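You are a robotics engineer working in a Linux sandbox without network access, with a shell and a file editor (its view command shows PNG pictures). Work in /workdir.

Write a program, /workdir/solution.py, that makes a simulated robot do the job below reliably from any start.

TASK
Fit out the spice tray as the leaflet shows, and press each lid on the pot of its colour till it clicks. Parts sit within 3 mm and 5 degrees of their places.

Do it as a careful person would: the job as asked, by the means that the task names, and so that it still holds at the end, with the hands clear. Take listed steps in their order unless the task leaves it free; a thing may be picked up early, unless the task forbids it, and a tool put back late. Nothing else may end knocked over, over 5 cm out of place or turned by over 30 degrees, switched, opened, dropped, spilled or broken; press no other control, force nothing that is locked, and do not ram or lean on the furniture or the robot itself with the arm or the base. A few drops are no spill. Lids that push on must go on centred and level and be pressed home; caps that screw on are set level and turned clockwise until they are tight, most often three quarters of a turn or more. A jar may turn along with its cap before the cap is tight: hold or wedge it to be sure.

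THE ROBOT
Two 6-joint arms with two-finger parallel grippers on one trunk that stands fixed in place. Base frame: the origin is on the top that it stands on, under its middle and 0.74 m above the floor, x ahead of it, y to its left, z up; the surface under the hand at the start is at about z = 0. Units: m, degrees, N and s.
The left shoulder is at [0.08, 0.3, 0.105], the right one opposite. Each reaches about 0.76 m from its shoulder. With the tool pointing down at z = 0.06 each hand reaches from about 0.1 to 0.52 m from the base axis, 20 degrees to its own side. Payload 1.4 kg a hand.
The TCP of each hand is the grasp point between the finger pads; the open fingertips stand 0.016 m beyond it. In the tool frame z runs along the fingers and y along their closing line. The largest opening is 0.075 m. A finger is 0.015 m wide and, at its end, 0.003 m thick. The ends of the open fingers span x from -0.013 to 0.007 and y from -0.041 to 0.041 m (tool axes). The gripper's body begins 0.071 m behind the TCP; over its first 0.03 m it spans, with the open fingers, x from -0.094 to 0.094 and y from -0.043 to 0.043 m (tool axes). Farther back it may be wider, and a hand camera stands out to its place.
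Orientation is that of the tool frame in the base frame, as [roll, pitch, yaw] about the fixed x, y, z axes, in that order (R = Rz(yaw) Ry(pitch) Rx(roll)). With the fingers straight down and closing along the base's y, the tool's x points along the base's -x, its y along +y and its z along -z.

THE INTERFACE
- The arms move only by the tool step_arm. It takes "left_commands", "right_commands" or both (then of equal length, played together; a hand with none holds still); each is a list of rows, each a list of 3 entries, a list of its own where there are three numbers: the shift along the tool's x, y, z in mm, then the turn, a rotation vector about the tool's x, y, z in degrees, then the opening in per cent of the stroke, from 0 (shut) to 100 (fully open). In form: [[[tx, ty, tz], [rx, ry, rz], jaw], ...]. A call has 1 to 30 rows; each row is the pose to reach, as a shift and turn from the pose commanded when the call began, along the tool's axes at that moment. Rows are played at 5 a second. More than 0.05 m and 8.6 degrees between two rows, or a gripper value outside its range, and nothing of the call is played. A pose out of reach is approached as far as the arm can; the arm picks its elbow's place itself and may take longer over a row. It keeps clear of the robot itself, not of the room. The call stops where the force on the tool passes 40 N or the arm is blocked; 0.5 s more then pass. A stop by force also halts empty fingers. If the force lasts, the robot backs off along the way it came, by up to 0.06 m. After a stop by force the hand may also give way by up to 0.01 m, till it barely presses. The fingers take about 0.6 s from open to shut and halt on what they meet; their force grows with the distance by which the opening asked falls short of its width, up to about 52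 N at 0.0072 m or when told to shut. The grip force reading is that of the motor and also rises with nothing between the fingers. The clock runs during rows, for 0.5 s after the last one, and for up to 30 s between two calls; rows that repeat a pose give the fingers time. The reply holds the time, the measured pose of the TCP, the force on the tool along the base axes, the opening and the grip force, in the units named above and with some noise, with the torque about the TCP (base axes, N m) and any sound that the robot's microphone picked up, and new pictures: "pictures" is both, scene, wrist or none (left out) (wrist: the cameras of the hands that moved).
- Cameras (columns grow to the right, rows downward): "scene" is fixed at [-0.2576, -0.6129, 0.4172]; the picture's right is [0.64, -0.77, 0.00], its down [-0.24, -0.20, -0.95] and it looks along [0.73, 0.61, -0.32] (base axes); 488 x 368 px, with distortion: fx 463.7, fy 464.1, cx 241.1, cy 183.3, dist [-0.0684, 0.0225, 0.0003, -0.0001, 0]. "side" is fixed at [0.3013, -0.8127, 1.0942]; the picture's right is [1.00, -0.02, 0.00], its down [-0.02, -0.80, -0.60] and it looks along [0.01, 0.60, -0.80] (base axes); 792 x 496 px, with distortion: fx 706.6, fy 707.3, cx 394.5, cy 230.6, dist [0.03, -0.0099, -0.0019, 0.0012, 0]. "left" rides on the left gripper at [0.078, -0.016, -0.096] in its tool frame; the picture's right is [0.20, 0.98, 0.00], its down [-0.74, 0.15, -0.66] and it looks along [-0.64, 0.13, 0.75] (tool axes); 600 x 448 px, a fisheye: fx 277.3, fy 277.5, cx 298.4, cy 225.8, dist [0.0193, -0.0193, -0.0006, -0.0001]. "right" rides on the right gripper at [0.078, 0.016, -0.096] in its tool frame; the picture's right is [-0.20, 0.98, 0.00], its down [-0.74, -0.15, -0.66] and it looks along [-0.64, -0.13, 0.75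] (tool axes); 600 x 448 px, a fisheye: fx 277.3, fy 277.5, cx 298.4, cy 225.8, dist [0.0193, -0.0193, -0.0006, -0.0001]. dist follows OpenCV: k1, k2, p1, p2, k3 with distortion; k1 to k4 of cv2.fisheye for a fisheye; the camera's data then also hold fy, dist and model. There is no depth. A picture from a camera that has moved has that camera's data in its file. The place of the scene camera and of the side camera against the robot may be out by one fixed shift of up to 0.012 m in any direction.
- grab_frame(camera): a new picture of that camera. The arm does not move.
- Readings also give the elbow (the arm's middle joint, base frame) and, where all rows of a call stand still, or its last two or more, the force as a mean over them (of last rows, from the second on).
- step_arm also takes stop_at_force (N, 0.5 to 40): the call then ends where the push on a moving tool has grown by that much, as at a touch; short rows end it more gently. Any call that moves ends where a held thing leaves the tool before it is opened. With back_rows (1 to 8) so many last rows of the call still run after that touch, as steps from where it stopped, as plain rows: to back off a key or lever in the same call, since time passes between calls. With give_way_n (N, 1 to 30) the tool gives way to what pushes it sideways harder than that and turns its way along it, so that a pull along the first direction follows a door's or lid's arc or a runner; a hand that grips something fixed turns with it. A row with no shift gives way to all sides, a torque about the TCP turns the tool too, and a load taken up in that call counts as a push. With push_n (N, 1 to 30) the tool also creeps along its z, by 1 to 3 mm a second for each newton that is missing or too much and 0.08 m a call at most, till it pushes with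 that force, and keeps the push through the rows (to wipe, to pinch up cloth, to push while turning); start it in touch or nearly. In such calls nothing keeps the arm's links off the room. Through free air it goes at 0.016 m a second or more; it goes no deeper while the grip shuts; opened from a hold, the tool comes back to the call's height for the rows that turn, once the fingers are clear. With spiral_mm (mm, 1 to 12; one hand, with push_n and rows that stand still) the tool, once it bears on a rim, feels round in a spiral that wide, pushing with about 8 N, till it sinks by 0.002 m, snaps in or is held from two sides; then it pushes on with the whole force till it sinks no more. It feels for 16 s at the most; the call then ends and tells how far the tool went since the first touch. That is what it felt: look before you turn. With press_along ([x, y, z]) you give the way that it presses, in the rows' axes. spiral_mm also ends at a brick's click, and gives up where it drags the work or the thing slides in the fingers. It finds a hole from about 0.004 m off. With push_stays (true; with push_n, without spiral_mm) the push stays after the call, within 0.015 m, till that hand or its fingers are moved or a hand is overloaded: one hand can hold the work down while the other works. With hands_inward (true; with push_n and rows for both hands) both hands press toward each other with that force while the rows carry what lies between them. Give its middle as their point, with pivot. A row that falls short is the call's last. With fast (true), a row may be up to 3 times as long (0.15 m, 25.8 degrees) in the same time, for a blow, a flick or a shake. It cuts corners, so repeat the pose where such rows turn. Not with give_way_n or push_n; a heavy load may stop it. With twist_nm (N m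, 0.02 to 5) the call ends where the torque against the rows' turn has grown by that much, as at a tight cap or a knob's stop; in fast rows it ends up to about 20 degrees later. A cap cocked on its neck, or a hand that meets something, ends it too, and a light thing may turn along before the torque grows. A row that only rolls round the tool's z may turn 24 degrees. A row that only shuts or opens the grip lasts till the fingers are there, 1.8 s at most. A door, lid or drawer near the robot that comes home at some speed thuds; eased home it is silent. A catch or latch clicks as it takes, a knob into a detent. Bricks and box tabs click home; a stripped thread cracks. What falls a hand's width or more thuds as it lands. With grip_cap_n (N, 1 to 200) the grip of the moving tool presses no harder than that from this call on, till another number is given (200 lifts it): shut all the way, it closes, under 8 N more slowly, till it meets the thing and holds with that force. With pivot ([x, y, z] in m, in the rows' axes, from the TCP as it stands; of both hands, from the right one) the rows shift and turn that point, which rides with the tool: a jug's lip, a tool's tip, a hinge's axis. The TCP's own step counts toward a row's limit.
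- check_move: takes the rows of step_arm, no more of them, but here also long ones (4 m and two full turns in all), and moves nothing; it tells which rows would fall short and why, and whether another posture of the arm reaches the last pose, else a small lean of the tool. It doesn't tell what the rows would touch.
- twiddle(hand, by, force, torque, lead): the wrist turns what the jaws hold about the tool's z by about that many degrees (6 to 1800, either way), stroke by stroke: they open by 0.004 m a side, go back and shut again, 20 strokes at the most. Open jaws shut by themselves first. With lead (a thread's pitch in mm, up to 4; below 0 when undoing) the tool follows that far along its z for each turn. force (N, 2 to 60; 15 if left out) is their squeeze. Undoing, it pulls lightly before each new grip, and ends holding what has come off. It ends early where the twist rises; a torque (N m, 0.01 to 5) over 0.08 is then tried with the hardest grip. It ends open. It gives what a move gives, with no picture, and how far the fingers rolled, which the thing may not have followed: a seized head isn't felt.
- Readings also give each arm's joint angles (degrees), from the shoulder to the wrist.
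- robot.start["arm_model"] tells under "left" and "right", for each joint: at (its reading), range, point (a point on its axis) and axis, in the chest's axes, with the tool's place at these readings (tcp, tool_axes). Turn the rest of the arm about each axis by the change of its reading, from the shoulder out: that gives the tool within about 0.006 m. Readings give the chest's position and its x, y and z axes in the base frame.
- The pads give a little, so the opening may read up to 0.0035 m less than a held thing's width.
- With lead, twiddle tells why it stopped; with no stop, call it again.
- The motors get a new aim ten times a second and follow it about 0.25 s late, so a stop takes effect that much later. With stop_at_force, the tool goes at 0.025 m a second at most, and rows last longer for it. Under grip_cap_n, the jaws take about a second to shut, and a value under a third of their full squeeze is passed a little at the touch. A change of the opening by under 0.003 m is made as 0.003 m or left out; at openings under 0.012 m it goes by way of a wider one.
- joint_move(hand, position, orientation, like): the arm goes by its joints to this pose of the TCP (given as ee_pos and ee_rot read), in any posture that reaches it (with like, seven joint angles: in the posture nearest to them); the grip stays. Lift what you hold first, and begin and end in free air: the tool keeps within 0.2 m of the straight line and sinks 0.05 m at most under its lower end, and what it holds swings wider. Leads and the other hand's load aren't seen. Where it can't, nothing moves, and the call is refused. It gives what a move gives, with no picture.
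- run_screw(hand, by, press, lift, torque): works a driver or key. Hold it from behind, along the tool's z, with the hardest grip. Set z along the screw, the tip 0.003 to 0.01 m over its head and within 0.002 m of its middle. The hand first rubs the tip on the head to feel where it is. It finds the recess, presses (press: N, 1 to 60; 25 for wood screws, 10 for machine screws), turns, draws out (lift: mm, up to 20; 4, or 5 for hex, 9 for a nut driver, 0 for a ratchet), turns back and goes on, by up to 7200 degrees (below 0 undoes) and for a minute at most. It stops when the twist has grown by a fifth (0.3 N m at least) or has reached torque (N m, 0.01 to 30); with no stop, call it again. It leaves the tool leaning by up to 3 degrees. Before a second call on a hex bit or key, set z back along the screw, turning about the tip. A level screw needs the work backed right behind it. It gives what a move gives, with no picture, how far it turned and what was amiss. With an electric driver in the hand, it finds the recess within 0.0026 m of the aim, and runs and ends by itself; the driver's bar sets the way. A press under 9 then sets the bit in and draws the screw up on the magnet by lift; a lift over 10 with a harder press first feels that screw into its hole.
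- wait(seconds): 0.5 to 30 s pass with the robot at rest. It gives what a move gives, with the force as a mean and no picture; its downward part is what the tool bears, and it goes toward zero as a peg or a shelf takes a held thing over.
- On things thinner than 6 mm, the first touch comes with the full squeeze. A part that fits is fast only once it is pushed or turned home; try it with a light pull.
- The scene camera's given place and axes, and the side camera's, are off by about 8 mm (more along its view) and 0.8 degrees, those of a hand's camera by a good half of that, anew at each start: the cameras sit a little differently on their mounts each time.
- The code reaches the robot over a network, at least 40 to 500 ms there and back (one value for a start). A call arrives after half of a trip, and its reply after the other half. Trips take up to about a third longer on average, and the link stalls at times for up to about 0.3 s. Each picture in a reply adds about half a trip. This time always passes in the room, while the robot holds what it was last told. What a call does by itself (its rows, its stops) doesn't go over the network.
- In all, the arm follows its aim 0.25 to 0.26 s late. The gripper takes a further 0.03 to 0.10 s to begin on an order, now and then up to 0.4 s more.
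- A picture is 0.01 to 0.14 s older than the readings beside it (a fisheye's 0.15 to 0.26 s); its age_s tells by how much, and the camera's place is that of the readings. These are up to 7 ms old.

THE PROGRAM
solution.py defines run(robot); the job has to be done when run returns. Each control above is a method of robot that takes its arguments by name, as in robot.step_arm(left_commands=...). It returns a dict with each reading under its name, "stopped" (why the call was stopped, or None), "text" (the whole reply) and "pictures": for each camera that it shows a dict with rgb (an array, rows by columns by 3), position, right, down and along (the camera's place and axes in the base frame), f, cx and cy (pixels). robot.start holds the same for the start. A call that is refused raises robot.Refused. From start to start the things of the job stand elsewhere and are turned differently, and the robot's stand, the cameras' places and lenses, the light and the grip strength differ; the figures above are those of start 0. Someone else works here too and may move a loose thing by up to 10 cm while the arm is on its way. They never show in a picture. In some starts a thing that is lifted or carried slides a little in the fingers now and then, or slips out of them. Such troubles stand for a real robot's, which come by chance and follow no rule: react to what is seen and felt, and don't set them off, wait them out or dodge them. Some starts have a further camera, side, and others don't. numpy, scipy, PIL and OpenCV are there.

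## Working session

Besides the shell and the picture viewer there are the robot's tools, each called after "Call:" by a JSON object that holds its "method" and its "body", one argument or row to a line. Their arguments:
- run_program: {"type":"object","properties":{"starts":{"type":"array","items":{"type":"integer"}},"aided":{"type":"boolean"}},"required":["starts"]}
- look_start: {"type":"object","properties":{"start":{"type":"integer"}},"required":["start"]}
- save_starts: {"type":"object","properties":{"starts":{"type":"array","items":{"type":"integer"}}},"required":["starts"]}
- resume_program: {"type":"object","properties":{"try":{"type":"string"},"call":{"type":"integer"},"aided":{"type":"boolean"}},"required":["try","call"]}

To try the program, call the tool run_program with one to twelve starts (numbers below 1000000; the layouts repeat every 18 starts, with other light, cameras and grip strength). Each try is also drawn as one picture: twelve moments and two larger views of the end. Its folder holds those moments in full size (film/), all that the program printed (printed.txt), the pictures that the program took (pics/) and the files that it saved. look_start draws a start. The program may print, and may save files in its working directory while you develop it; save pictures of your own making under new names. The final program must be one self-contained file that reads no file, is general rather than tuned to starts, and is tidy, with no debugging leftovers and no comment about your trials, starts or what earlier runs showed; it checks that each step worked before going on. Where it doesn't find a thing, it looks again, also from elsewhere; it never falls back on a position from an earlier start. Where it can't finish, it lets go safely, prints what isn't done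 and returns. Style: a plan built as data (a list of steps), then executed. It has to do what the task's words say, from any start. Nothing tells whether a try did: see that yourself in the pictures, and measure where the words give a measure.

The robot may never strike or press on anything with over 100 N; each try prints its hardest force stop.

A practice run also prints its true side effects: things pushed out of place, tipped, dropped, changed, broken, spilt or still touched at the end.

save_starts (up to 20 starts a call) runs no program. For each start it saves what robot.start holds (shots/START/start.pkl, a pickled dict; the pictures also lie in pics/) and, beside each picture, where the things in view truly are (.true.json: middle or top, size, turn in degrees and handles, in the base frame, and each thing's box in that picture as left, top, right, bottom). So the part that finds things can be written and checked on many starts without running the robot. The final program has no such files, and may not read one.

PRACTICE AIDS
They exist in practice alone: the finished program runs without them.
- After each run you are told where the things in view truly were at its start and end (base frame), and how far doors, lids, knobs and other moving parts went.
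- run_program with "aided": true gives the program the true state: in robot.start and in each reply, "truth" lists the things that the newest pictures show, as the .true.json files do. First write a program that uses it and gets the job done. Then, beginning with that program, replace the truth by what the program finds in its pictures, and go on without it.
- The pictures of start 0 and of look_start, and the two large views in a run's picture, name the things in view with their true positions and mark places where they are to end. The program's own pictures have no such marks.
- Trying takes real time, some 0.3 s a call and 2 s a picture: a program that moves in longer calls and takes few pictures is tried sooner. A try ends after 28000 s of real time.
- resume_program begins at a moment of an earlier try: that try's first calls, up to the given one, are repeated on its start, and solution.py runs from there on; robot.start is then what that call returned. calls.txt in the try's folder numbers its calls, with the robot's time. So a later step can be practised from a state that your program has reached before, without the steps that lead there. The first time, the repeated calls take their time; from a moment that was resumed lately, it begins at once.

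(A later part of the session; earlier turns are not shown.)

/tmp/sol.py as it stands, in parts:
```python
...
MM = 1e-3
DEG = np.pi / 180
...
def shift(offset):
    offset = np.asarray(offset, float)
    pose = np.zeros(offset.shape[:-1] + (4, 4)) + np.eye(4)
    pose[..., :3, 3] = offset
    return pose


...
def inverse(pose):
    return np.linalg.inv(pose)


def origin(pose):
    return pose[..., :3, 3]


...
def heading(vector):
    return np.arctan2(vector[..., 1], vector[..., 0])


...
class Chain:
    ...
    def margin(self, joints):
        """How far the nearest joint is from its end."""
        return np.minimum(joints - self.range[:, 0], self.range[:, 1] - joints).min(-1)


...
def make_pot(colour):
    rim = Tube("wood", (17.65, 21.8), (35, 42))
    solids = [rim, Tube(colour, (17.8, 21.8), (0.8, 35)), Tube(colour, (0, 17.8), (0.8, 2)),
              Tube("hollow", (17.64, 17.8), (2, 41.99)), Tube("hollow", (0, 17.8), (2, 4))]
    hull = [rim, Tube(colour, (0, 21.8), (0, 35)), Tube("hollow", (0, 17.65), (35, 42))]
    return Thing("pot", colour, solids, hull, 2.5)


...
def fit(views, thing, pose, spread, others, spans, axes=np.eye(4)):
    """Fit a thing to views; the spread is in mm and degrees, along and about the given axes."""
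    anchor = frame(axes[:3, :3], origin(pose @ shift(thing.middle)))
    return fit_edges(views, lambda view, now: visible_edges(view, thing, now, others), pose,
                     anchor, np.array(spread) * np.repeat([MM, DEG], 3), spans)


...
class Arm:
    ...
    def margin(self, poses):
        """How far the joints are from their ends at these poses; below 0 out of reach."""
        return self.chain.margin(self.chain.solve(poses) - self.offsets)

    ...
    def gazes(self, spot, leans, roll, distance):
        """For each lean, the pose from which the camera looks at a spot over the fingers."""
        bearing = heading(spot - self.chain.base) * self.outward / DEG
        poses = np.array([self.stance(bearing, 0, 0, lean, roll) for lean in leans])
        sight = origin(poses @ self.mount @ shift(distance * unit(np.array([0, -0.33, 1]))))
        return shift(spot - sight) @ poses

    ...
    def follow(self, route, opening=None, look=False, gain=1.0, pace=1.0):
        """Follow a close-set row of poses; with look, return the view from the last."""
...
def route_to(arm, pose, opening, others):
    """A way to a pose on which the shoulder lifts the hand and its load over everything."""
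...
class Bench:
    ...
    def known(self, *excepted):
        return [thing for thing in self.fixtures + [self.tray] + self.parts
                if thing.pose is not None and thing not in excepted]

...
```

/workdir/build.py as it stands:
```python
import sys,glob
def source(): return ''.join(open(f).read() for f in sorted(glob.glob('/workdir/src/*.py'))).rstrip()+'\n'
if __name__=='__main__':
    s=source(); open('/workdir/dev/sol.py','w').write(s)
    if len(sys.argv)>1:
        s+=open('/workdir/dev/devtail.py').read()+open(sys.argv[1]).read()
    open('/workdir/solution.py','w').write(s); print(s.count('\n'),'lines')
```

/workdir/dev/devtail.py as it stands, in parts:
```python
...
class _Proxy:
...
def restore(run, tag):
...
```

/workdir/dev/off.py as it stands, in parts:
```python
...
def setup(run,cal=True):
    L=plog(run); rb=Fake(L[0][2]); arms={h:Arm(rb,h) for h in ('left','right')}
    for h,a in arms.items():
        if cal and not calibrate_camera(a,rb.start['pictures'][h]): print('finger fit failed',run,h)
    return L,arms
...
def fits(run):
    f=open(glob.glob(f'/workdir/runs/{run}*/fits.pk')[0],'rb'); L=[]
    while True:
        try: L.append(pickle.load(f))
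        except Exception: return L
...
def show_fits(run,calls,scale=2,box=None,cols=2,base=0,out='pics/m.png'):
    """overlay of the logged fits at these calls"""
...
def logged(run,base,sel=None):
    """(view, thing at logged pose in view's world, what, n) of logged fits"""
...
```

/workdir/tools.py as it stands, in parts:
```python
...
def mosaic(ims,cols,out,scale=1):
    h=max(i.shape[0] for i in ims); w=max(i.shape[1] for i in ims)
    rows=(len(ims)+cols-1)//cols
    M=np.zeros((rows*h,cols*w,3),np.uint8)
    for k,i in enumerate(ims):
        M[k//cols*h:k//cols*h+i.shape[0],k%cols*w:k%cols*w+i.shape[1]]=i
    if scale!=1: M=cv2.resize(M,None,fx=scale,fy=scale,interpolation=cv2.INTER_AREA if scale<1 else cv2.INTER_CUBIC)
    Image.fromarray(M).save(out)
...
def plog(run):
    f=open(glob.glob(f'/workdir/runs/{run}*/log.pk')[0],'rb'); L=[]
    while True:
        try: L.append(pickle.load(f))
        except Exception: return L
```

View /workdir/pics/m.png

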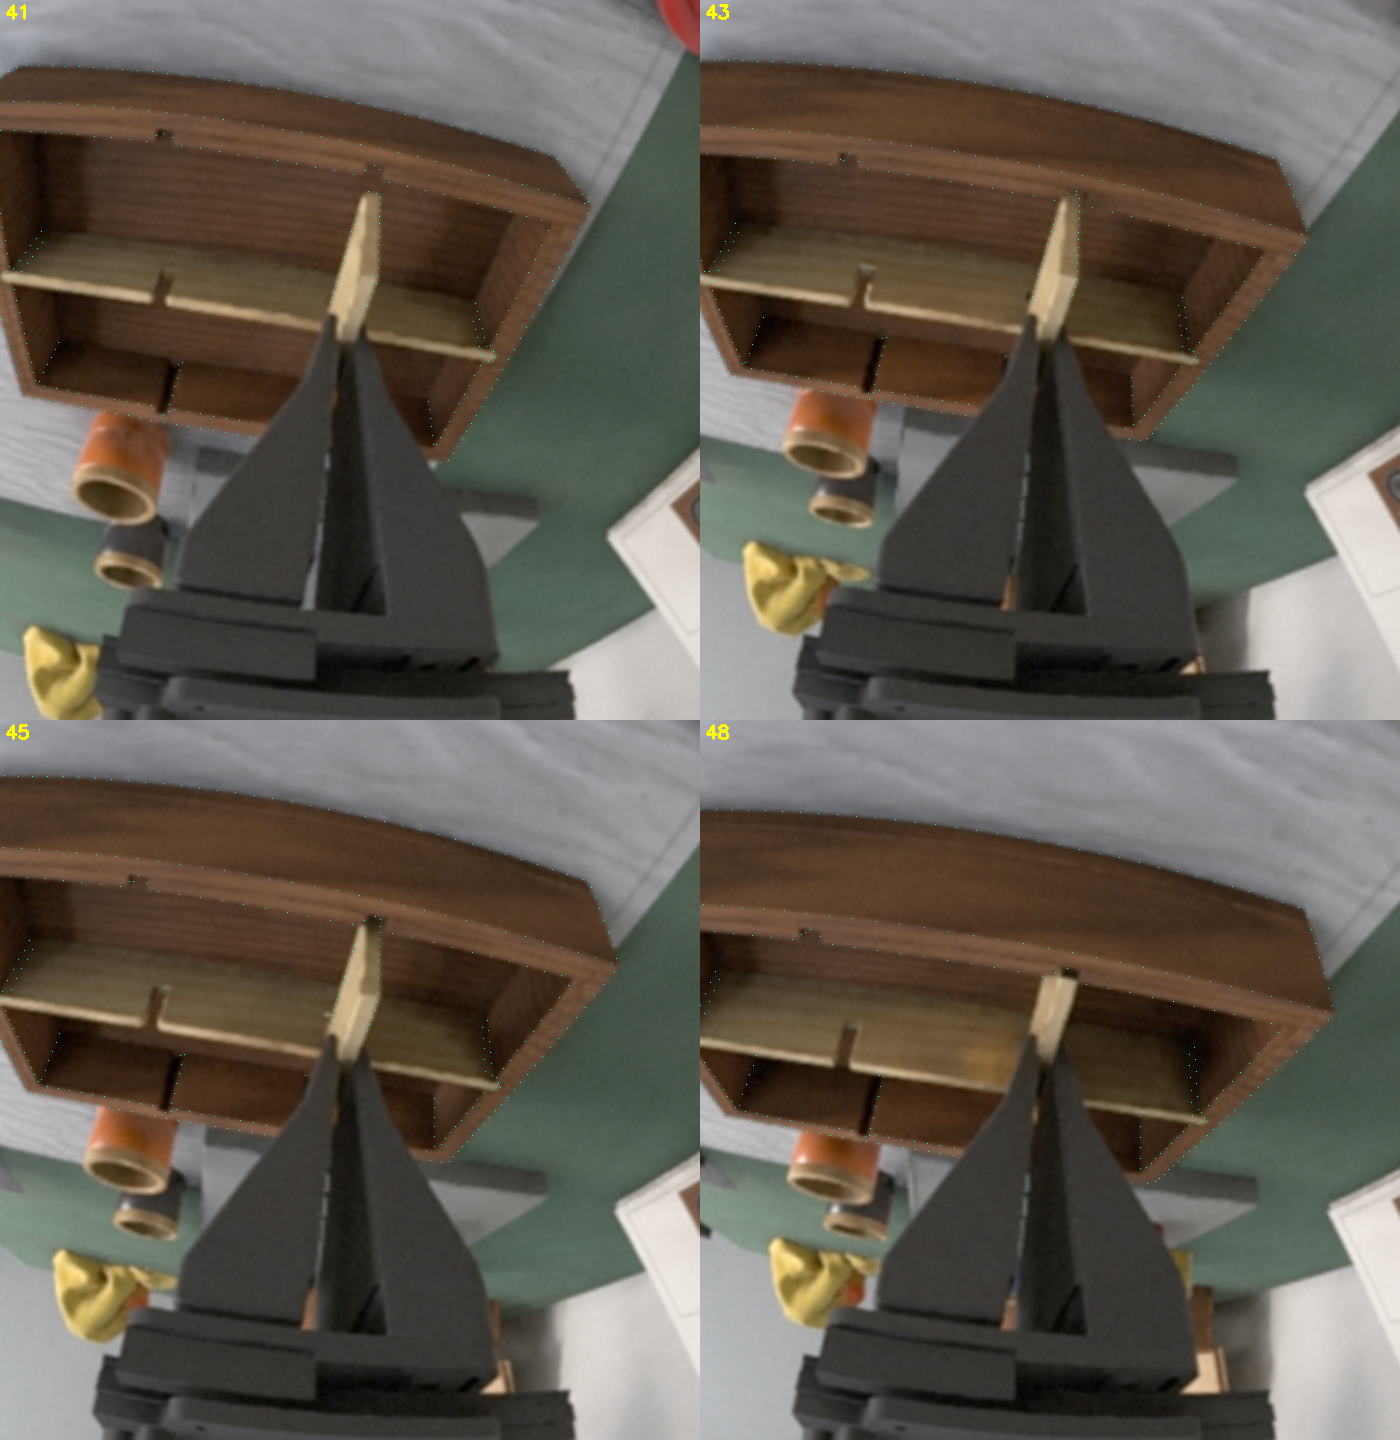

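```bash
cd /workdir && python - <<'E'
import sys; sys.path.insert(0,'dev')
from off import *
L=plog('026_start46'); ims=[]
for n in (37,38,39,40,41,42,43,45,48,51):
    a=L[n][2]['pictures']['left']['rgb'][120:230,285:335]
    a=(255*(a/255.)**.7).astype(np.uint8)
    a=cv2.resize(a,None,fx=6,fy=6,interpolation=cv2.INTER_CUBIC)
    for y in range(0,660,60): cv2.line(a,(0,y),(12,y),(0,255,255),1)
    cv2.putText(a,str(n),(15,18),0,.6,(255,255,0),2); ims.append(a)
mosaic(ims,5,'pics/m.png')
E
```

```text
(no output)
```

View /workdir/pics/m.png

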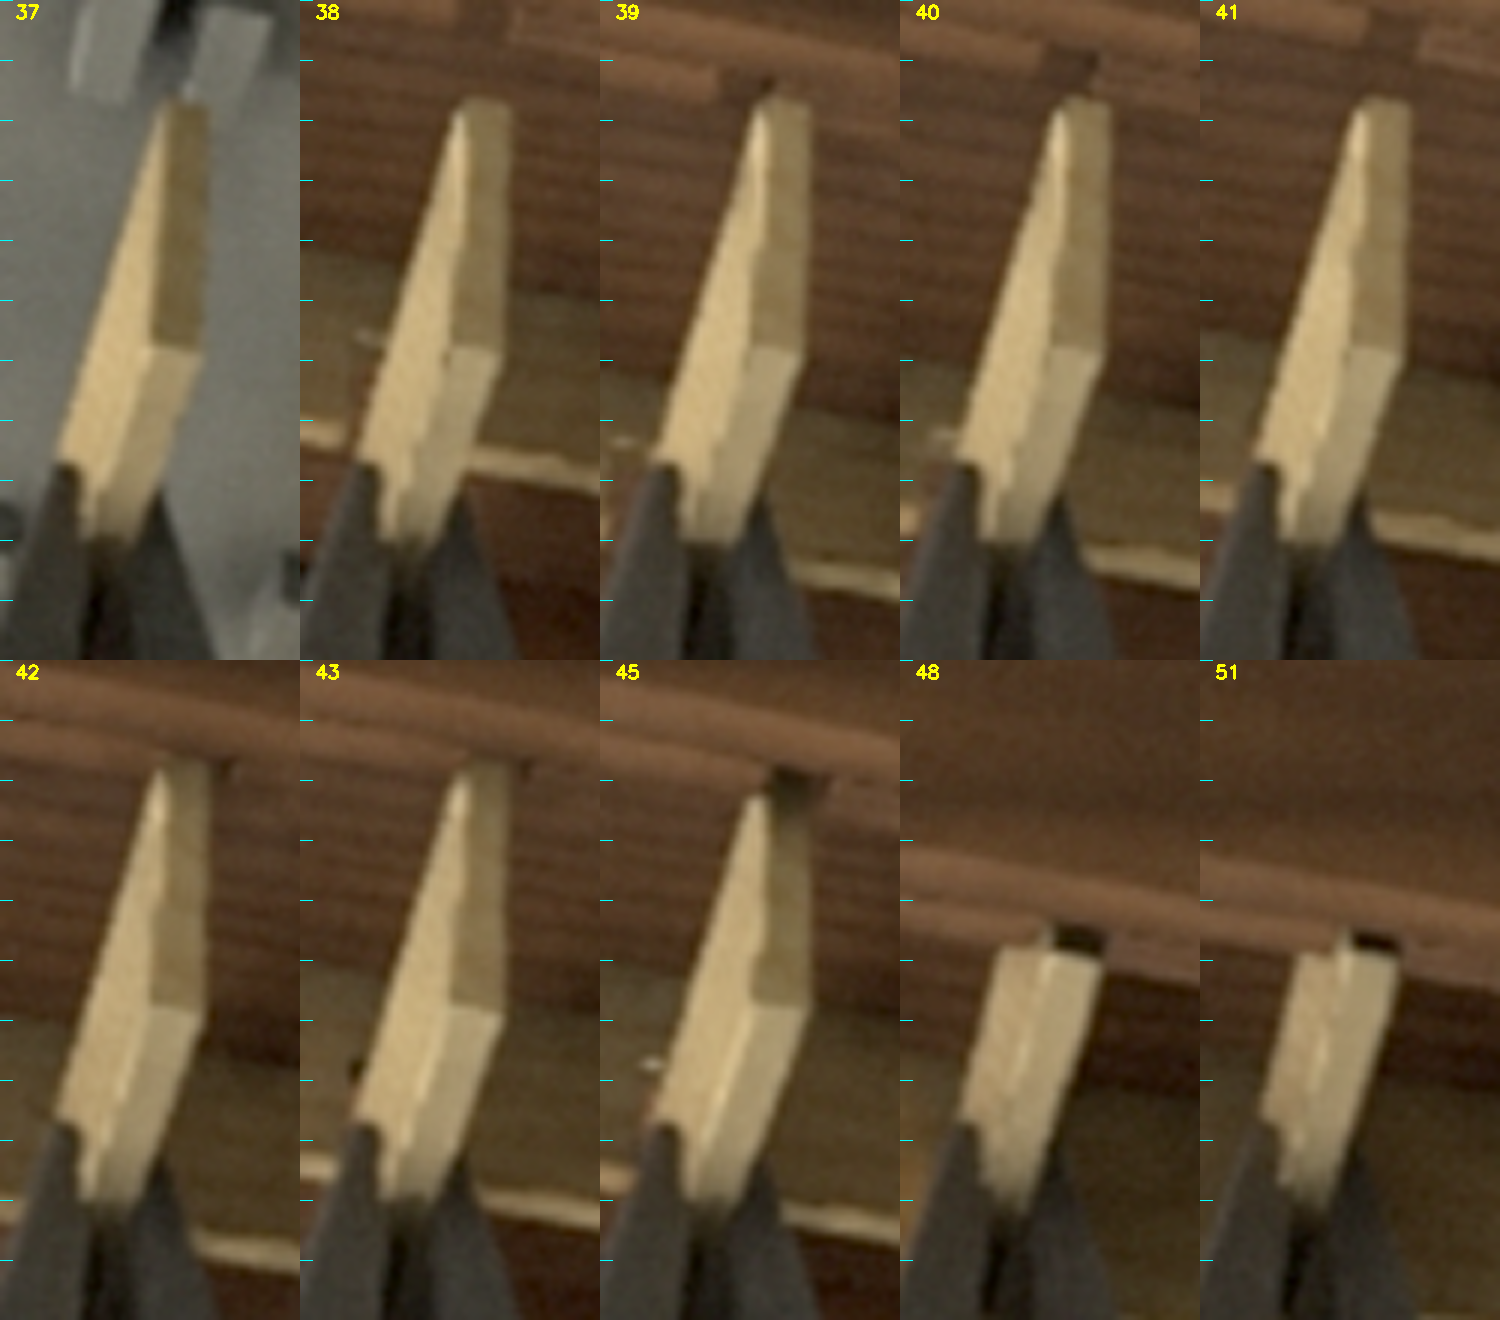

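```bash
cd /workdir && cat > dev/x_a.py <<'E'
def run(robot):
    robot = _Proxy(robot); bench, plan = restore('026_start46', 's1')
    for a in bench.arms: a.reply = robot.start; a.aim = a.read_pose
    r = robot.grab_frame(camera='left')
    for t in r['truth']:
        if 'divider' in t['name'] or 'tray' in t['name']: print({k: v for k, v in t.items() if k not in ('box',)})
    L, R = bench.arms
    R.offsets = R.offsets
    spot = bench.tray.centre
    print('tray', spot, heading(bench.tray.pose[:3, 0]) / DEG, 'left tcp', origin(L.pose))
    pose = R.gazes(spot, [35], 0, 0.27)[0]
    print(origin(pose), R.margin(pose) / DEG)
    v = R.follow(route_to(R, pose, 0, bench.known()), 0, True)
E
python build.py dev/x_a.py; head -c 600 shots/0/pics/000_left.true.json
```

```text
1936 lines
{"time_s": 0.0, "things": [{"name": "spice tray", "centre": [0.348, -0.04, 0.018], "size": [0.182, 0.126, 0.036], "yaw": -90.0, "tilt": 0, "foot_top_z": [0.0, 0.036], "box": [-9, -36, 129, 160]}, {"name": "long divider", "centre": [0.446, 0.205, 0.032], "size": [0.171, 0.004, 0.028], "yaw": -90.0, "tilt": 0, "foot_top_z": [0.018, 0.046], "box": [96, 154, 289, 216]}, {"name": "short divider", "centre": [0.403, 0.205, 0.032], "size": [0.115, 0.004, 0.028], "yaw": -90.0, "tilt": 0, "foot_top_z": [0.018, 0.046], "box": [111, 113, 265, 169]}, {"name": "short divider", "centre": [0.489, 0.205, 0.032
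```

Call:
{"method": "resume_program", "body": {
  "try": "026_start46",
  "call": 43,
  "aided": true
}}

```text
start 46: the program ran to its end; ended at 130 s after 2 calls; force stops 0; side effects: spice short0 is still touched; picture: runs/027_start46/film.png
truly, at the start (base frame, m): spice tray middle [0.28, -0.041, 0.018], turned 3.0 degrees; long divider middle [0.446, 0.205, 0.032], turned -90.0 degrees; short divider middle [0.403, 0.205, 0.032], turned -90.0 degrees; short divider middle [0.489, 0.205, 0.032], turned -90.0 degrees; red spice pot middle [0.413, -0.235, 0.039], turned 176.0 degrees; yellow spice pot middle [0.507, -0.384, 0.021], turned 28.0 degrees; green spice pot middle [0.407, -0.301, 0.039], turned 178.0 degrees; blue spice pot middle [0.345, -0.39, 0.039], turned 165.0 degrees; orange spice pot middle [0.231, -0.169, 0.021], turned 146.0 degrees; black spice pot middle [0.234, -0.268, 0.021], turned 104.0 degrees; red pot lid middle [0.379, 0.103, 0.03], turned -101.0 degrees; yellow pot lid middle [0.29, 0.106, 0.03], turned 115.0 degrees; green pot lid middle [0.338, 0.205, 0.03], turned -90.0 degrees; blue pot lid middle [0.302, 0.283, 0.03], turned -168.0 degrees; orange pot lid middle [0.218, 0.331, 0.021], turned -104.0 degrees; black pot lid middle [0.23, 0.198, 0.03], turned 46.0 degrees
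truly, at the end (base frame, m): spice tray middle [0.279, -0.041, 0.018], turned 3.0 degrees; long divider middle [0.279, -0.041, 0.022], turned 3.0 degrees; short divider middle [0.308, -0.042, 0.05], turned -86.0 degrees; short divider middle [0.489, 0.205, 0.032], turned -90.0 degrees; red spice pot middle [0.413, -0.235, 0.039], turned 176.0 degrees; yellow spice pot middle [0.507, -0.384, 0.021], turned 28.0 degrees; green spice pot middle [0.407, -0.301, 0.039], turned 178.0 degrees; blue spice pot middle [0.345, -0.39, 0.039], turned 165.0 degrees; orange spice pot middle [0.231, -0.169, 0.021], turned 146.0 degrees; black spice pot middle [0.234, -0.268, 0.021], turned 104.0 degrees; red pot lid middle [0.379, 0.103, 0.03], turned -101.0 degrees; yellow pot lid middle [0.29, 0.106, 0.03], turned 115.0 degrees; green pot lid middle [0.338, 0.205, 0.03], turned -90.0 degrees; blue pot lid middle [0.302, 0.283, 0.03], turned -168.0 degrees; orange pot lid middle [0.218, 0.331, 0.021], turned -103.0 degrees; black pot lid middle [0.23, 0.198, 0.03], turned 46.0 degrees
{'name': 'spice tray', 'centre': [0.279, -0.041, 0.018], 'size': [0.182, 0.126, 0.036], 'yaw': 3.0, 'tilt': 0, 'foot_top_z': [0.0, 0.036]}
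{'name': 'long divider', 'centre': [0.279, -0.041, 0.022], 'size': [0.171, 0.004, 0.028], 'yaw': 3.0, 'tilt': 0, 'foot_top_z': [0.008, 0.036]}
{'name': 'short divider', 'centre': [0.306, -0.04, 0.051], 'size': [0.115, 0.004, 0.028], 'yaw': -86.0, 'tilt': 1, 'foot_top_z': [0.036, 0.066]}
{'name': 'short divider', 'centre': [0.489, 0.205, 0.032], 'size': [0.115, 0.004, 0.028], 'yaw': -90.0, 'tilt': 0, 'foot_top_z': [0.018, 0.046]}
tray [ 0.29 -0.04  0.02] 2.2661280540774165 left tcp [ 0.32 -0.01  0.07]
[ 0.22 -0.12  0.13] 40.63794094433891
```

```bash
cd /workdir && ls runs/027_start46 runs/027_start46/pics; python - <<'E'
import sys; sys.path.insert(0,'dev')
from off import *
L=plog('027_start46')
a=L[-1][2]['pictures']['right']['rgb']
a=(255*(a/255.)**.7).astype(np.uint8)
mosaic([cv2.resize(a,None,fx=2,fy=2,interpolation=cv2.INTER_CUBIC)],1,'pics/m.png')
E
```

```text
runs/027_start46:
calls.txt
film
film.png
log.pk
pics
printed.txt
solution.py

runs/027_start46/pics:
059_left.json
059_left.png
060_left.json
060_left.png
061_right.json
061_right.png
```

View /workdir/pics/m.png

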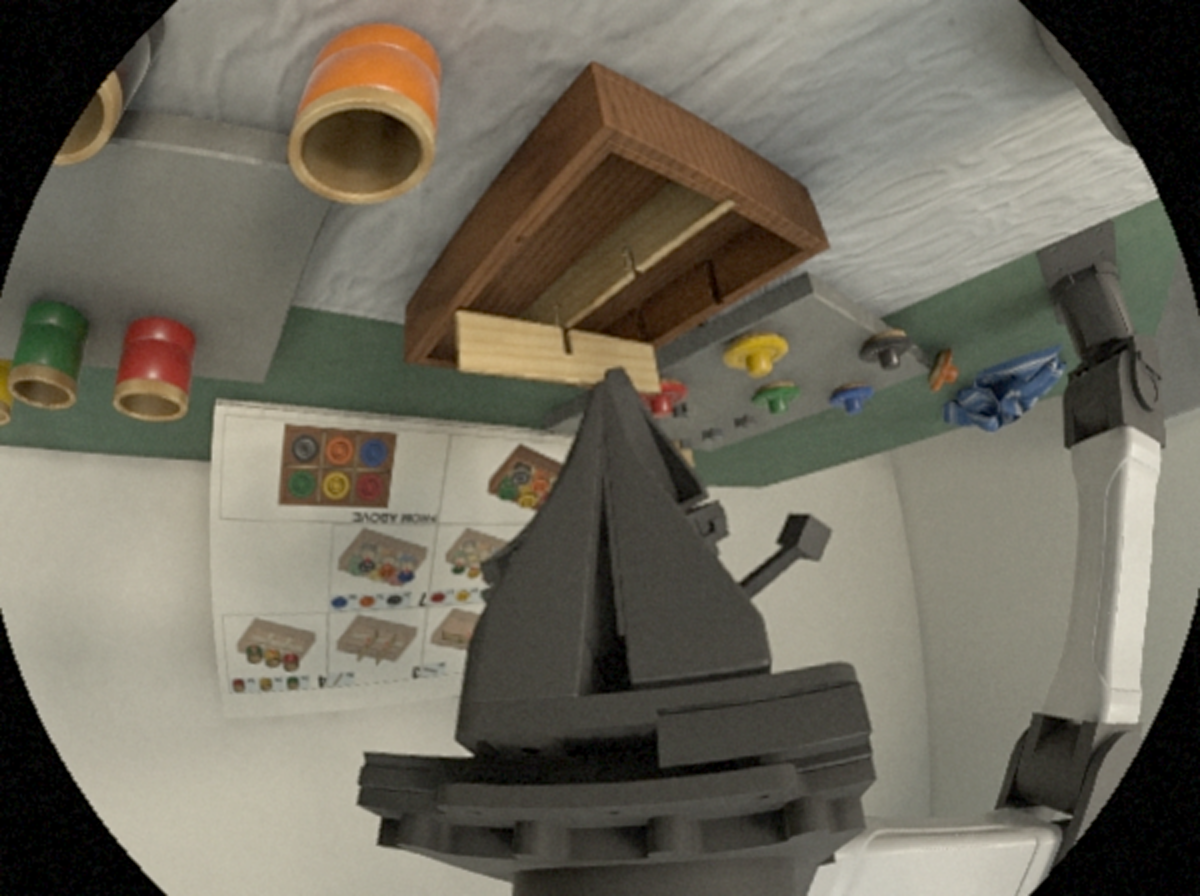

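```bash
cd /workdir && python - <<'E'
import sys; sys.path.insert(0,'dev')
from off import *
L=plog('027_start46')
for n,k,r in L: print(n, [x for x in r if x.startswith('left_ee') ] and (r['left_ee_pos'],r['left_ee_rot'],r['left_contact_force']), list(r)[:6], r.get('clock'))
print(L[1][2]['text'][:300])
for t in L[-1][2]['truth']:
    if 'divider' in t['name']: print(t)
E
```

```text
start ([0.31, 0.0049, 0.0693], [-178.6, 12.7, 95.6], [-0.2, 0.6, 4.5]) ['stopped', 'text', 'clock', 'left_ee_pos', 'left_ee_rot', 'left_contact_force'] 126.5
grab_frame [] ['stopped', 'text', 'taken', 'truth', 'pictures'] None
step_arm ([0.3114, 0.0039, 0.0684], [-178.5, 13.3, 95.8], [0.0, -0.9, 1.3]) ['stopped', 'text', 'clock', 'left_ee_pos', 'left_ee_rot', 'left_contact_force'] 129.9
taken
{'name': 'long divider', 'centre': [0.279, -0.041, 0.022], 'size': [0.171, 0.004, 0.028], 'yaw': 3.0, 'tilt': 0, 'foot_top_z': [0.008, 0.036]}
{'name': 'short divider', 'centre': [0.308, -0.041, 0.05], 'size': [0.115, 0.004, 0.028], 'yaw': -86.0, 'tilt': 1, 'foot_top_z': [0.035, 0.066]}
{'name': 'short divider', 'centre': [0.489, 0.205, 0.032], 'size': [0.115, 0.004, 0.028], 'yaw': -90.0, 'tilt': 0, 'foot_top_z': [0.018, 0.046]}
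```

```bash
cd /workdir && awk '/\[19[0-9] /,/\[207 /' runs/026_start47/dev.txt | cut -c1-140 | tail -22; echo; grep -h " tray tray" runs/026_start4*/dev.txt runs/025*/dev.txt | sed 's/.*\[\([0-9.]*\)\]$/\1/' | python -c "
import sys,numpy as np
a=np.array([float(x) for x in sys.stdin]); print(len(a), np.percentile(a,[0,1,2,5,10,25,50,75]))"; awk '/\[18[0-9] /,/\[192 /' runs/026_start42/dev.txt | cut -c1-140 | tail -12; python - <<'E'
import sys; sys.path.insert(0,'dev')
from off import *
show_fits('026_start47',[196,202],scale=1.3,cols=2,out='pics/a.png')
show_fits('026_start42',[188,191],scale=1.3,cols=2,out='pics/b.png')
mosaic([cv2.imread('pics/a.png')[...,::-1],cv2.imread('pics/b.png')[...,::-1]],1,'pics/m.png')
E
```

```text
[190 t452] checkpoint s10
[190 t452] plan yellow lid ('left', np.float64(2.4))
[191 t456] confirm yellow lid l moved [-0.3  1.   0.3  0.9  0.   0.1] z 18.2 tilt 0.7 [0.77 0.73]
[192 t457] confirm yellow lid l moved [-0.7 -0.5  0.3  0.6  0.2  0.1] z 18.6 tilt 1.2 [0.76 0.71]
[194 t460] grasp miss [-0.47 -0.   -0.18 -0.01  0.02 -0.07] width 0.0142 49.8
[195 t462] load yellow lid l moved [ 0.3 -0.1 -0.2  0.  -0.7 -0. ] z 49.2 tilt 1.4 [0.81]
[195 t462] put 2.150450912121125
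[196 t465] load yellow lid l moved [ 0.4 -0.  -0.6  0.   0.1 -0. ] z 93.3 tilt 4.1 [0.87]
[196 t465] tray tray l moved [ 8.  -7.5  0.8  0.1 -0.1 -0.4] z 0.6 tilt 0.2 [0.36]
[196 t465] SETBACK the tray is not where it was
[201 t482] find tray [ 476. -634.   15.] tilt 0 [0.27]
[202 t488] tray tray r moved [-1.  -4.4  5.   1.1 -0.5  0.9] z 1.7 tilt 1.2 [0.35]
[202 t488] SETBACK the tray is not in sight
[206 t501] find tray [ 475. -638.   21.] tilt 2 [0.1]
[207 t505] tray tray r moved [ 1.7 -2.3 -5.7  1.7 -1.7  0.6] z -2.2 tilt 0.8 [0.34]

632 [0.21   0.5031 0.5762 0.62   0.73   0.79   0.83   0.88  ]
[285 t972] stock blue lid [368. 319.  29.] tilt 7 [0.63]
[285 t972] stock red lid [341. 176.  24.] tilt 6 [0.51]
[285 t972] stock black lid [249. 223.  23.] tilt 12 [0.5]
[285 t972] stock green lid [469.  66.  17.] tilt 44 [0.22]
[295 t1020] stock blue pot [ 393. -471.   21.] tilt 89 [0.73]
[295 t1020] stock orange lid [271. 335.  22.] tilt 61 [0.72]
[295 t1020] stock blue lid [367. 318.  29.] tilt 0 [0.57]
[295 t1020] stock red lid [341. 178.  25.] tilt 7 [0.54]
[295 t1020] stock black lid [243. 223.  24.] tilt 6 [0.49]
[295 t1020] stock yellow lid [282.  78.  14.] tilt 0 [0.48]
[295 t1020] stock green lid [470.  65.  16.] tilt 44 [0.24]
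[295 t1020] SETBACK the orange pot is not in sightTraceback (most recent call last):
  File "<stdin>", line 4, in <module>
  File "/workdir/dev/off.py", line 54, in show_fits
    fs=[f for f in F if f[0]==n]; r=L[n-base][2]; side=[k for k in r['pictures'] if k in('left','right')][0]
                                                       ~~~~~~~~~~~~~~~~~~~~~~~~~~~~~~~~~~~~~~~~~~~~~~~~~~^^^
IndexError: list index out of range
```

View /workdir/pics/m.png

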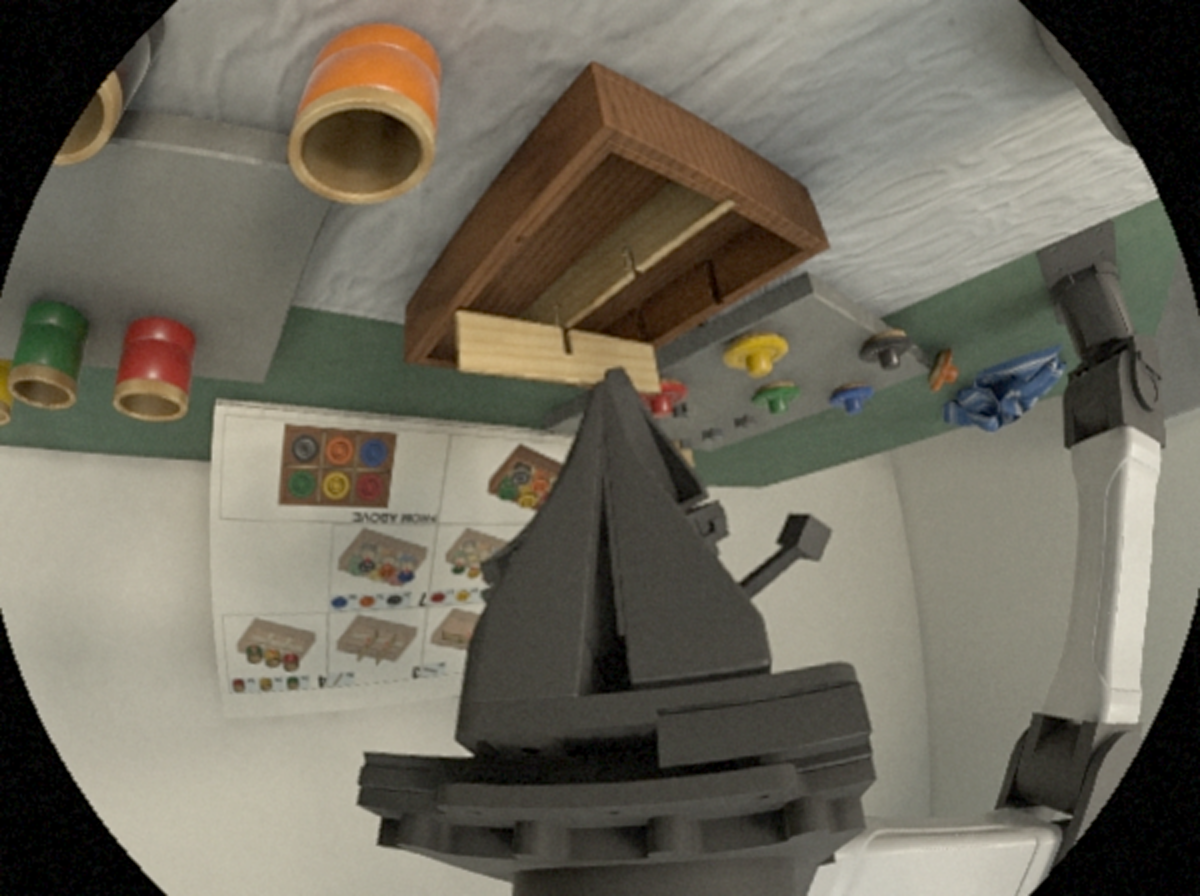

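```bash
cd /workdir && awk '/checkpoint s9$/,/checkpoint s10$/' runs/026_start47/dev.txt | grep -E "tray|press|MISS" | cut -c1-130 | tail -24; grep -B7 -m1 "orange pot is not seen" runs/026_start42/dev.txt | cut -c1-140; python - <<'E'
import sys; sys.path.insert(0,'dev')
from off import *
show_fits('026_start47',[190,196],scale=1.3,cols=2,out='pics/a.png')
ns=sorted({f[0] for f in fits('026_start42') if f[0]<=191})[-2:]
show_fits('026_start42',ns,scale=1.3,cols=2,out='pics/b.png')
mosaic([cv2.imread('pics/a.png')[...,::-1],cv2.imread('pics/b.png')[...,::-1]],1,'pics/m.png')
E
```

```text
[169 t413] tray tray l moved [ 3.4 -2.2  0.6 -0.5 -0.1  0. ] z 2.3 tilt 0.3 [0.74]
[170 t416] tray tray l moved [-1.6  1.4 -1.4  0.1  0.1 -0. ] z 0.9 tilt 0.2 [0.9]
[170 t416] tray tray l moved [-0.3  0.3  0.3  0.1 -0.   0.2] z 1.3 tilt 0.2 [0.9]
[170 t416] MISS green pot [-0.61  0.75  0.  ] [ 0.4 -1.7  0.1]
[171 t419] tray tray l moved [-0.3  0.4 -0.7 -0.2  0.1 -0.2] z 0.5 tilt 0.2 [0.85]
[173 t422] tray tray l moved [ 0.4  0.8 -0.4 -0.   0.  -0. ] z 0.1 tilt 0.2 [0.76]
[174 t425] press 2 [-1.   0.1  1.6] False [ 1.18  0.14 -1.4  -0.06  0.33 -0.41]
[175 t426] tray tray l moved [-0.4  0.3 -0.4  0.1  0.1  0.1] z -0.3 tilt 0.1 [0.8]
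[176 t431] press 21 [ 0.6  0.6 20.2] True [ 8.38 -2.34  5.13 -1.62  1.88 -2.48]
[177 t435] press 2 [ 1.5 -2.2  2.4] False [ 3.22 -0.3  -1.3  -0.41  0.55 -0.5 ]
[178 t436] tray tray l moved [-0.3 -0.2  0.3 -0.  -0.1  0. ] z -0.0 tilt 0.2 [0.8]
[178 t436] MISS green lid [-2.27 -0.71  0.  ] [1.  0.2 1.7]
[187 t447] press 2 [-2.   3.1  0.4] False [-0.1  -0.14  0.75  0.05  0.09 -0.09]
[188 t449] tray tray l moved [-0.7  0.1 -0.2  0.1  0.   0.1] z -0.2 tilt 0.1 [0.83]
[188 t449] MISS green lid [0.38 0.62 0.  ] [-0.3  0.8  1.7]
[179 t499] MISS orange pot [-0.27  1.34  0.  ] [-1.   0.5 14. ]
[188 t510] press 2 [0.  1.1 8.9] False [-0.03 -0.19 -0.57  0.28  0.5   0.66]
[189 t511] tray tray r moved [-0.  -0.7  0.5 -0.   0.   0. ] z -0.2 tilt 0.3 [0.82]
[189 t511] placed orange pot r moved [-0.5  0.6  0.   0.   0.  -0. ] z 8.0 tilt 0.3 [0.45]
[189 t511] MISS orange pot [-0.1   0.93  0.  ] [ 0.   1.9 10.1]
[191 t515] tray tray r moved [-1.2 -0.7  0.7  0.  -0.   0.3] z 0.5 tilt 0.3 [0.78]
[191 t515] placed orange pot r moved [-8.9 -2.8  0.   0.  -0.   0. ] z 8.7 tilt 0.2 [0.39]
[191 t515] SETBACK the orange pot is not seen in its place
```

View /workdir/pics/m.png

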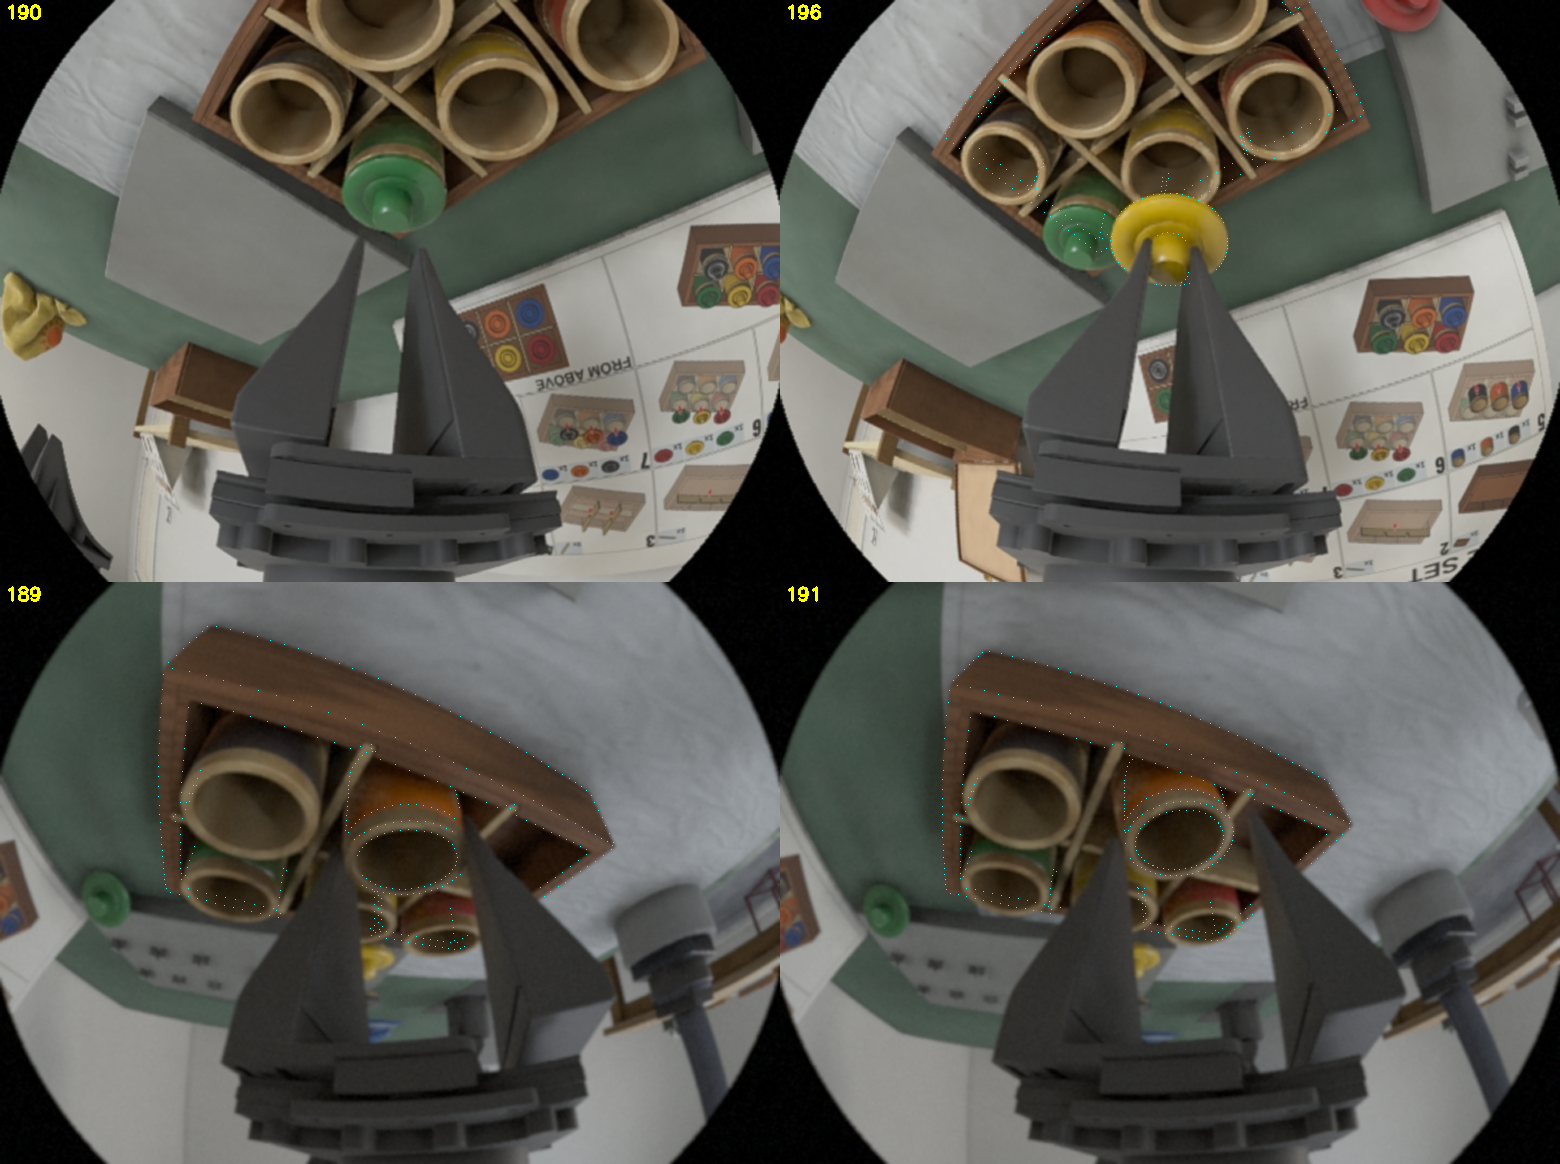

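```bash
cd /workdir && awk '/checkpoint s7$/,/SETBACK/' runs/026_start42/dev.txt | grep -v "tray tray" | cut -c1-140 | tail -32; python - <<'E'
import sys; sys.path.insert(0,'dev')
from off import *
ns=sorted({f[0] for f in fits('026_start42') if 150<f[0]<=191}); print(ns)
show_fits('026_start42',ns[-10:-4],scale=2,box=(180,60,440,300),cols=3,out='pics/m.png')
E
```

```text
[160 t465] checkpoint s7
[160 t465] plan orange pot ('right', np.float64(1.2))
[161 t469] confirm orange pot r moved [-0.9  0.   1.5  0.5 -1.1  0. ] z 17.2 tilt 0.2 [0.71 0.52]
[162 t470] confirm orange pot r moved [ 0.   0.5  0.   0.2 -0.2 -0. ] z 17.2 tilt 0.1 [0.67 0.52]
[165 t475] grasp miss [-0.   -0.01  0.87 -0.04  0.35 -0.2 ] width 0.0428 59.4
[166 t477] load orange pot r moved [-0.6 -0.  -0.3  0.  -0.1 -0. ] z 50.7 tilt 0.6 [0.63]
[166 t477] put 1.1090967487696328
[167 t482] load orange pot r moved [-0.1  0.1 -0.2 -0.   1.6  0. ] z 46.0 tilt 1.8 [0.47]
[167 t482] measure [-0.86  0.56 37.23 -0.45  1.78 -0.22] F [-0.8  0.1 -0.3]
[168 t484] load orange pot r moved [ 1.  -0.  -2.1  0.  -0.3 -0. ] z 43.7 tilt 0.1 [0.48]
[168 t484] measure [ 0.15  0.42 34.9  -0.25  0.07  0.48] F [-0.5 -0.2 -0.5]
[169 t487] load orange pot r moved [-0.1  0.1 -3.5  0.   4.2 -0. ] z 26.4 tilt 3.9 [0.45]
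[169 t487] measure [-1.98 -0.26 17.68  0.11  3.96  0.16] F [-0.2 -0.4  0. ]
[178 t497] press 2 [-0.8 -0.1 12.4] False [-2.44 -0.33 -2.83  0.69  0.16  0.2 ]
[179 t499] placed orange pot r moved [-0.5 -0.5  0.   0.   0.  -0. ] z 7.5 tilt 0.2 [0.47]
[179 t499] MISS orange pot [-0.27  1.34  0.  ] [-1.   0.5 14. ]
[188 t510] press 2 [0.  1.1 8.9] False [-0.03 -0.19 -0.57  0.28  0.5   0.66]
[189 t511] placed orange pot r moved [-0.5  0.6  0.   0.   0.  -0. ] z 8.0 tilt 0.3 [0.45]
[189 t511] MISS orange pot [-0.1   0.93  0.  ] [ 0.   1.9 10.1]
[191 t515] placed orange pot r moved [-8.9 -2.8  0.   0.  -0.   0. ] z 8.7 tilt 0.2 [0.39]
[191 t515] SETBACK the orange pot is not seen in its place
[152, 153, 154, 155, 158, 160, 161, 162, 166, 167, 168, 169, 179, 189, 191]
```

View /workdir/pics/m.png

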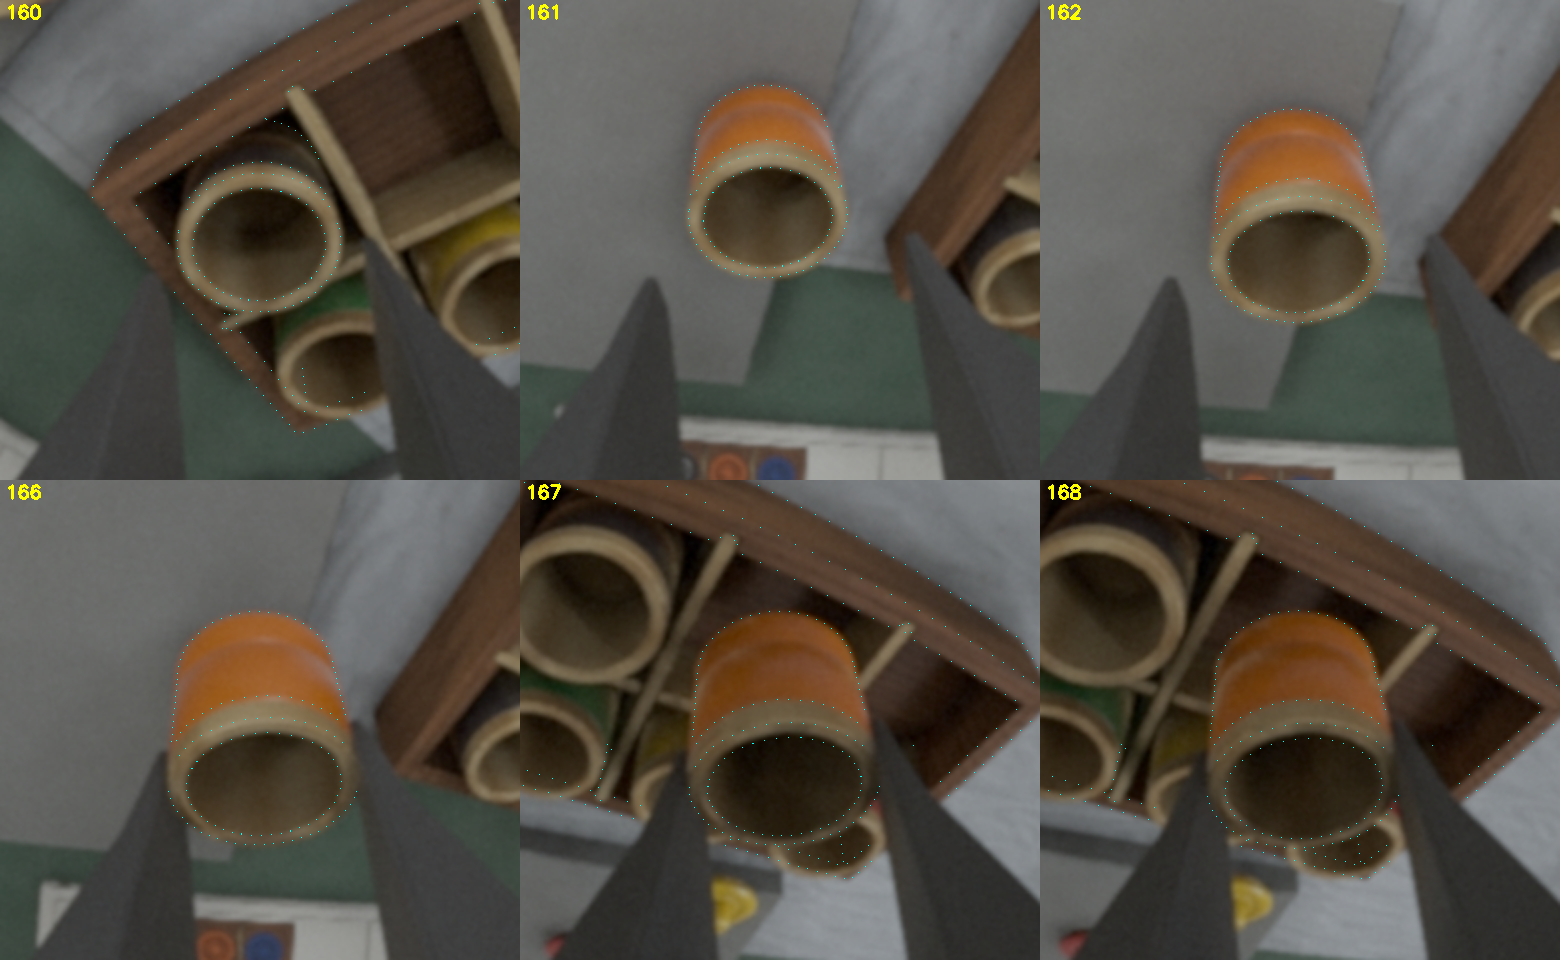

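```bash
cd /workdir && python - <<'E'
import sys; sys.path.insert(0,'dev')
from off import *
ims=[]
for v,th,what,n in logged('026_start42',0,lambda f:f[0] in (189,191) and f[1] in('placed','tray')):
    if what=='tray': tray=th; continue
    v.arm.load=None
    home=make_pot('orange'); home.pose=tray.pose@shift([0,-.028,.008])
    ims.append(overlay2(v,[(home,home.pose,[tray])],4,(230,110,400,250),.5))
    ims.append(overlay2(v,[(th,th.pose,[tray])],4,(230,110,400,250),.5))
    for p in (home.pose,th.pose):
        for sp in ((3,3,3,2,2),(2,)): 
            q,s=fit([v],th,p,(2,2,.1,.1,.1,.1),[tray],sp,tray.pose); print(n,sp,origin(inverse(tray.pose)@q)/MM,round(s,2))
mosaic(ims,2,'pics/m.png')
E
```

```text
189 (3, 3, 3, 2, 2) [  0.05 -27.09   8.02] 0.37
189 (2,) [ -0.02 -27.14   8.02] 0.44
189 (3, 3, 3, 2, 2) [ -0.04 -27.11   8.03] 0.39
189 (2,) [ -0.03 -27.08   8.03] 0.37
191 (3, 3, 3, 2, 2) [ -3.24 -27.74   8.01] 0.17
191 (2,) [ -0.73 -27.73   8.  ] 0.14
191 (3, 3, 3, 2, 2) [ -7.31 -31.69   7.99] 0.37
191 (2,) [ -7.28 -31.69   7.99] 0.39
```

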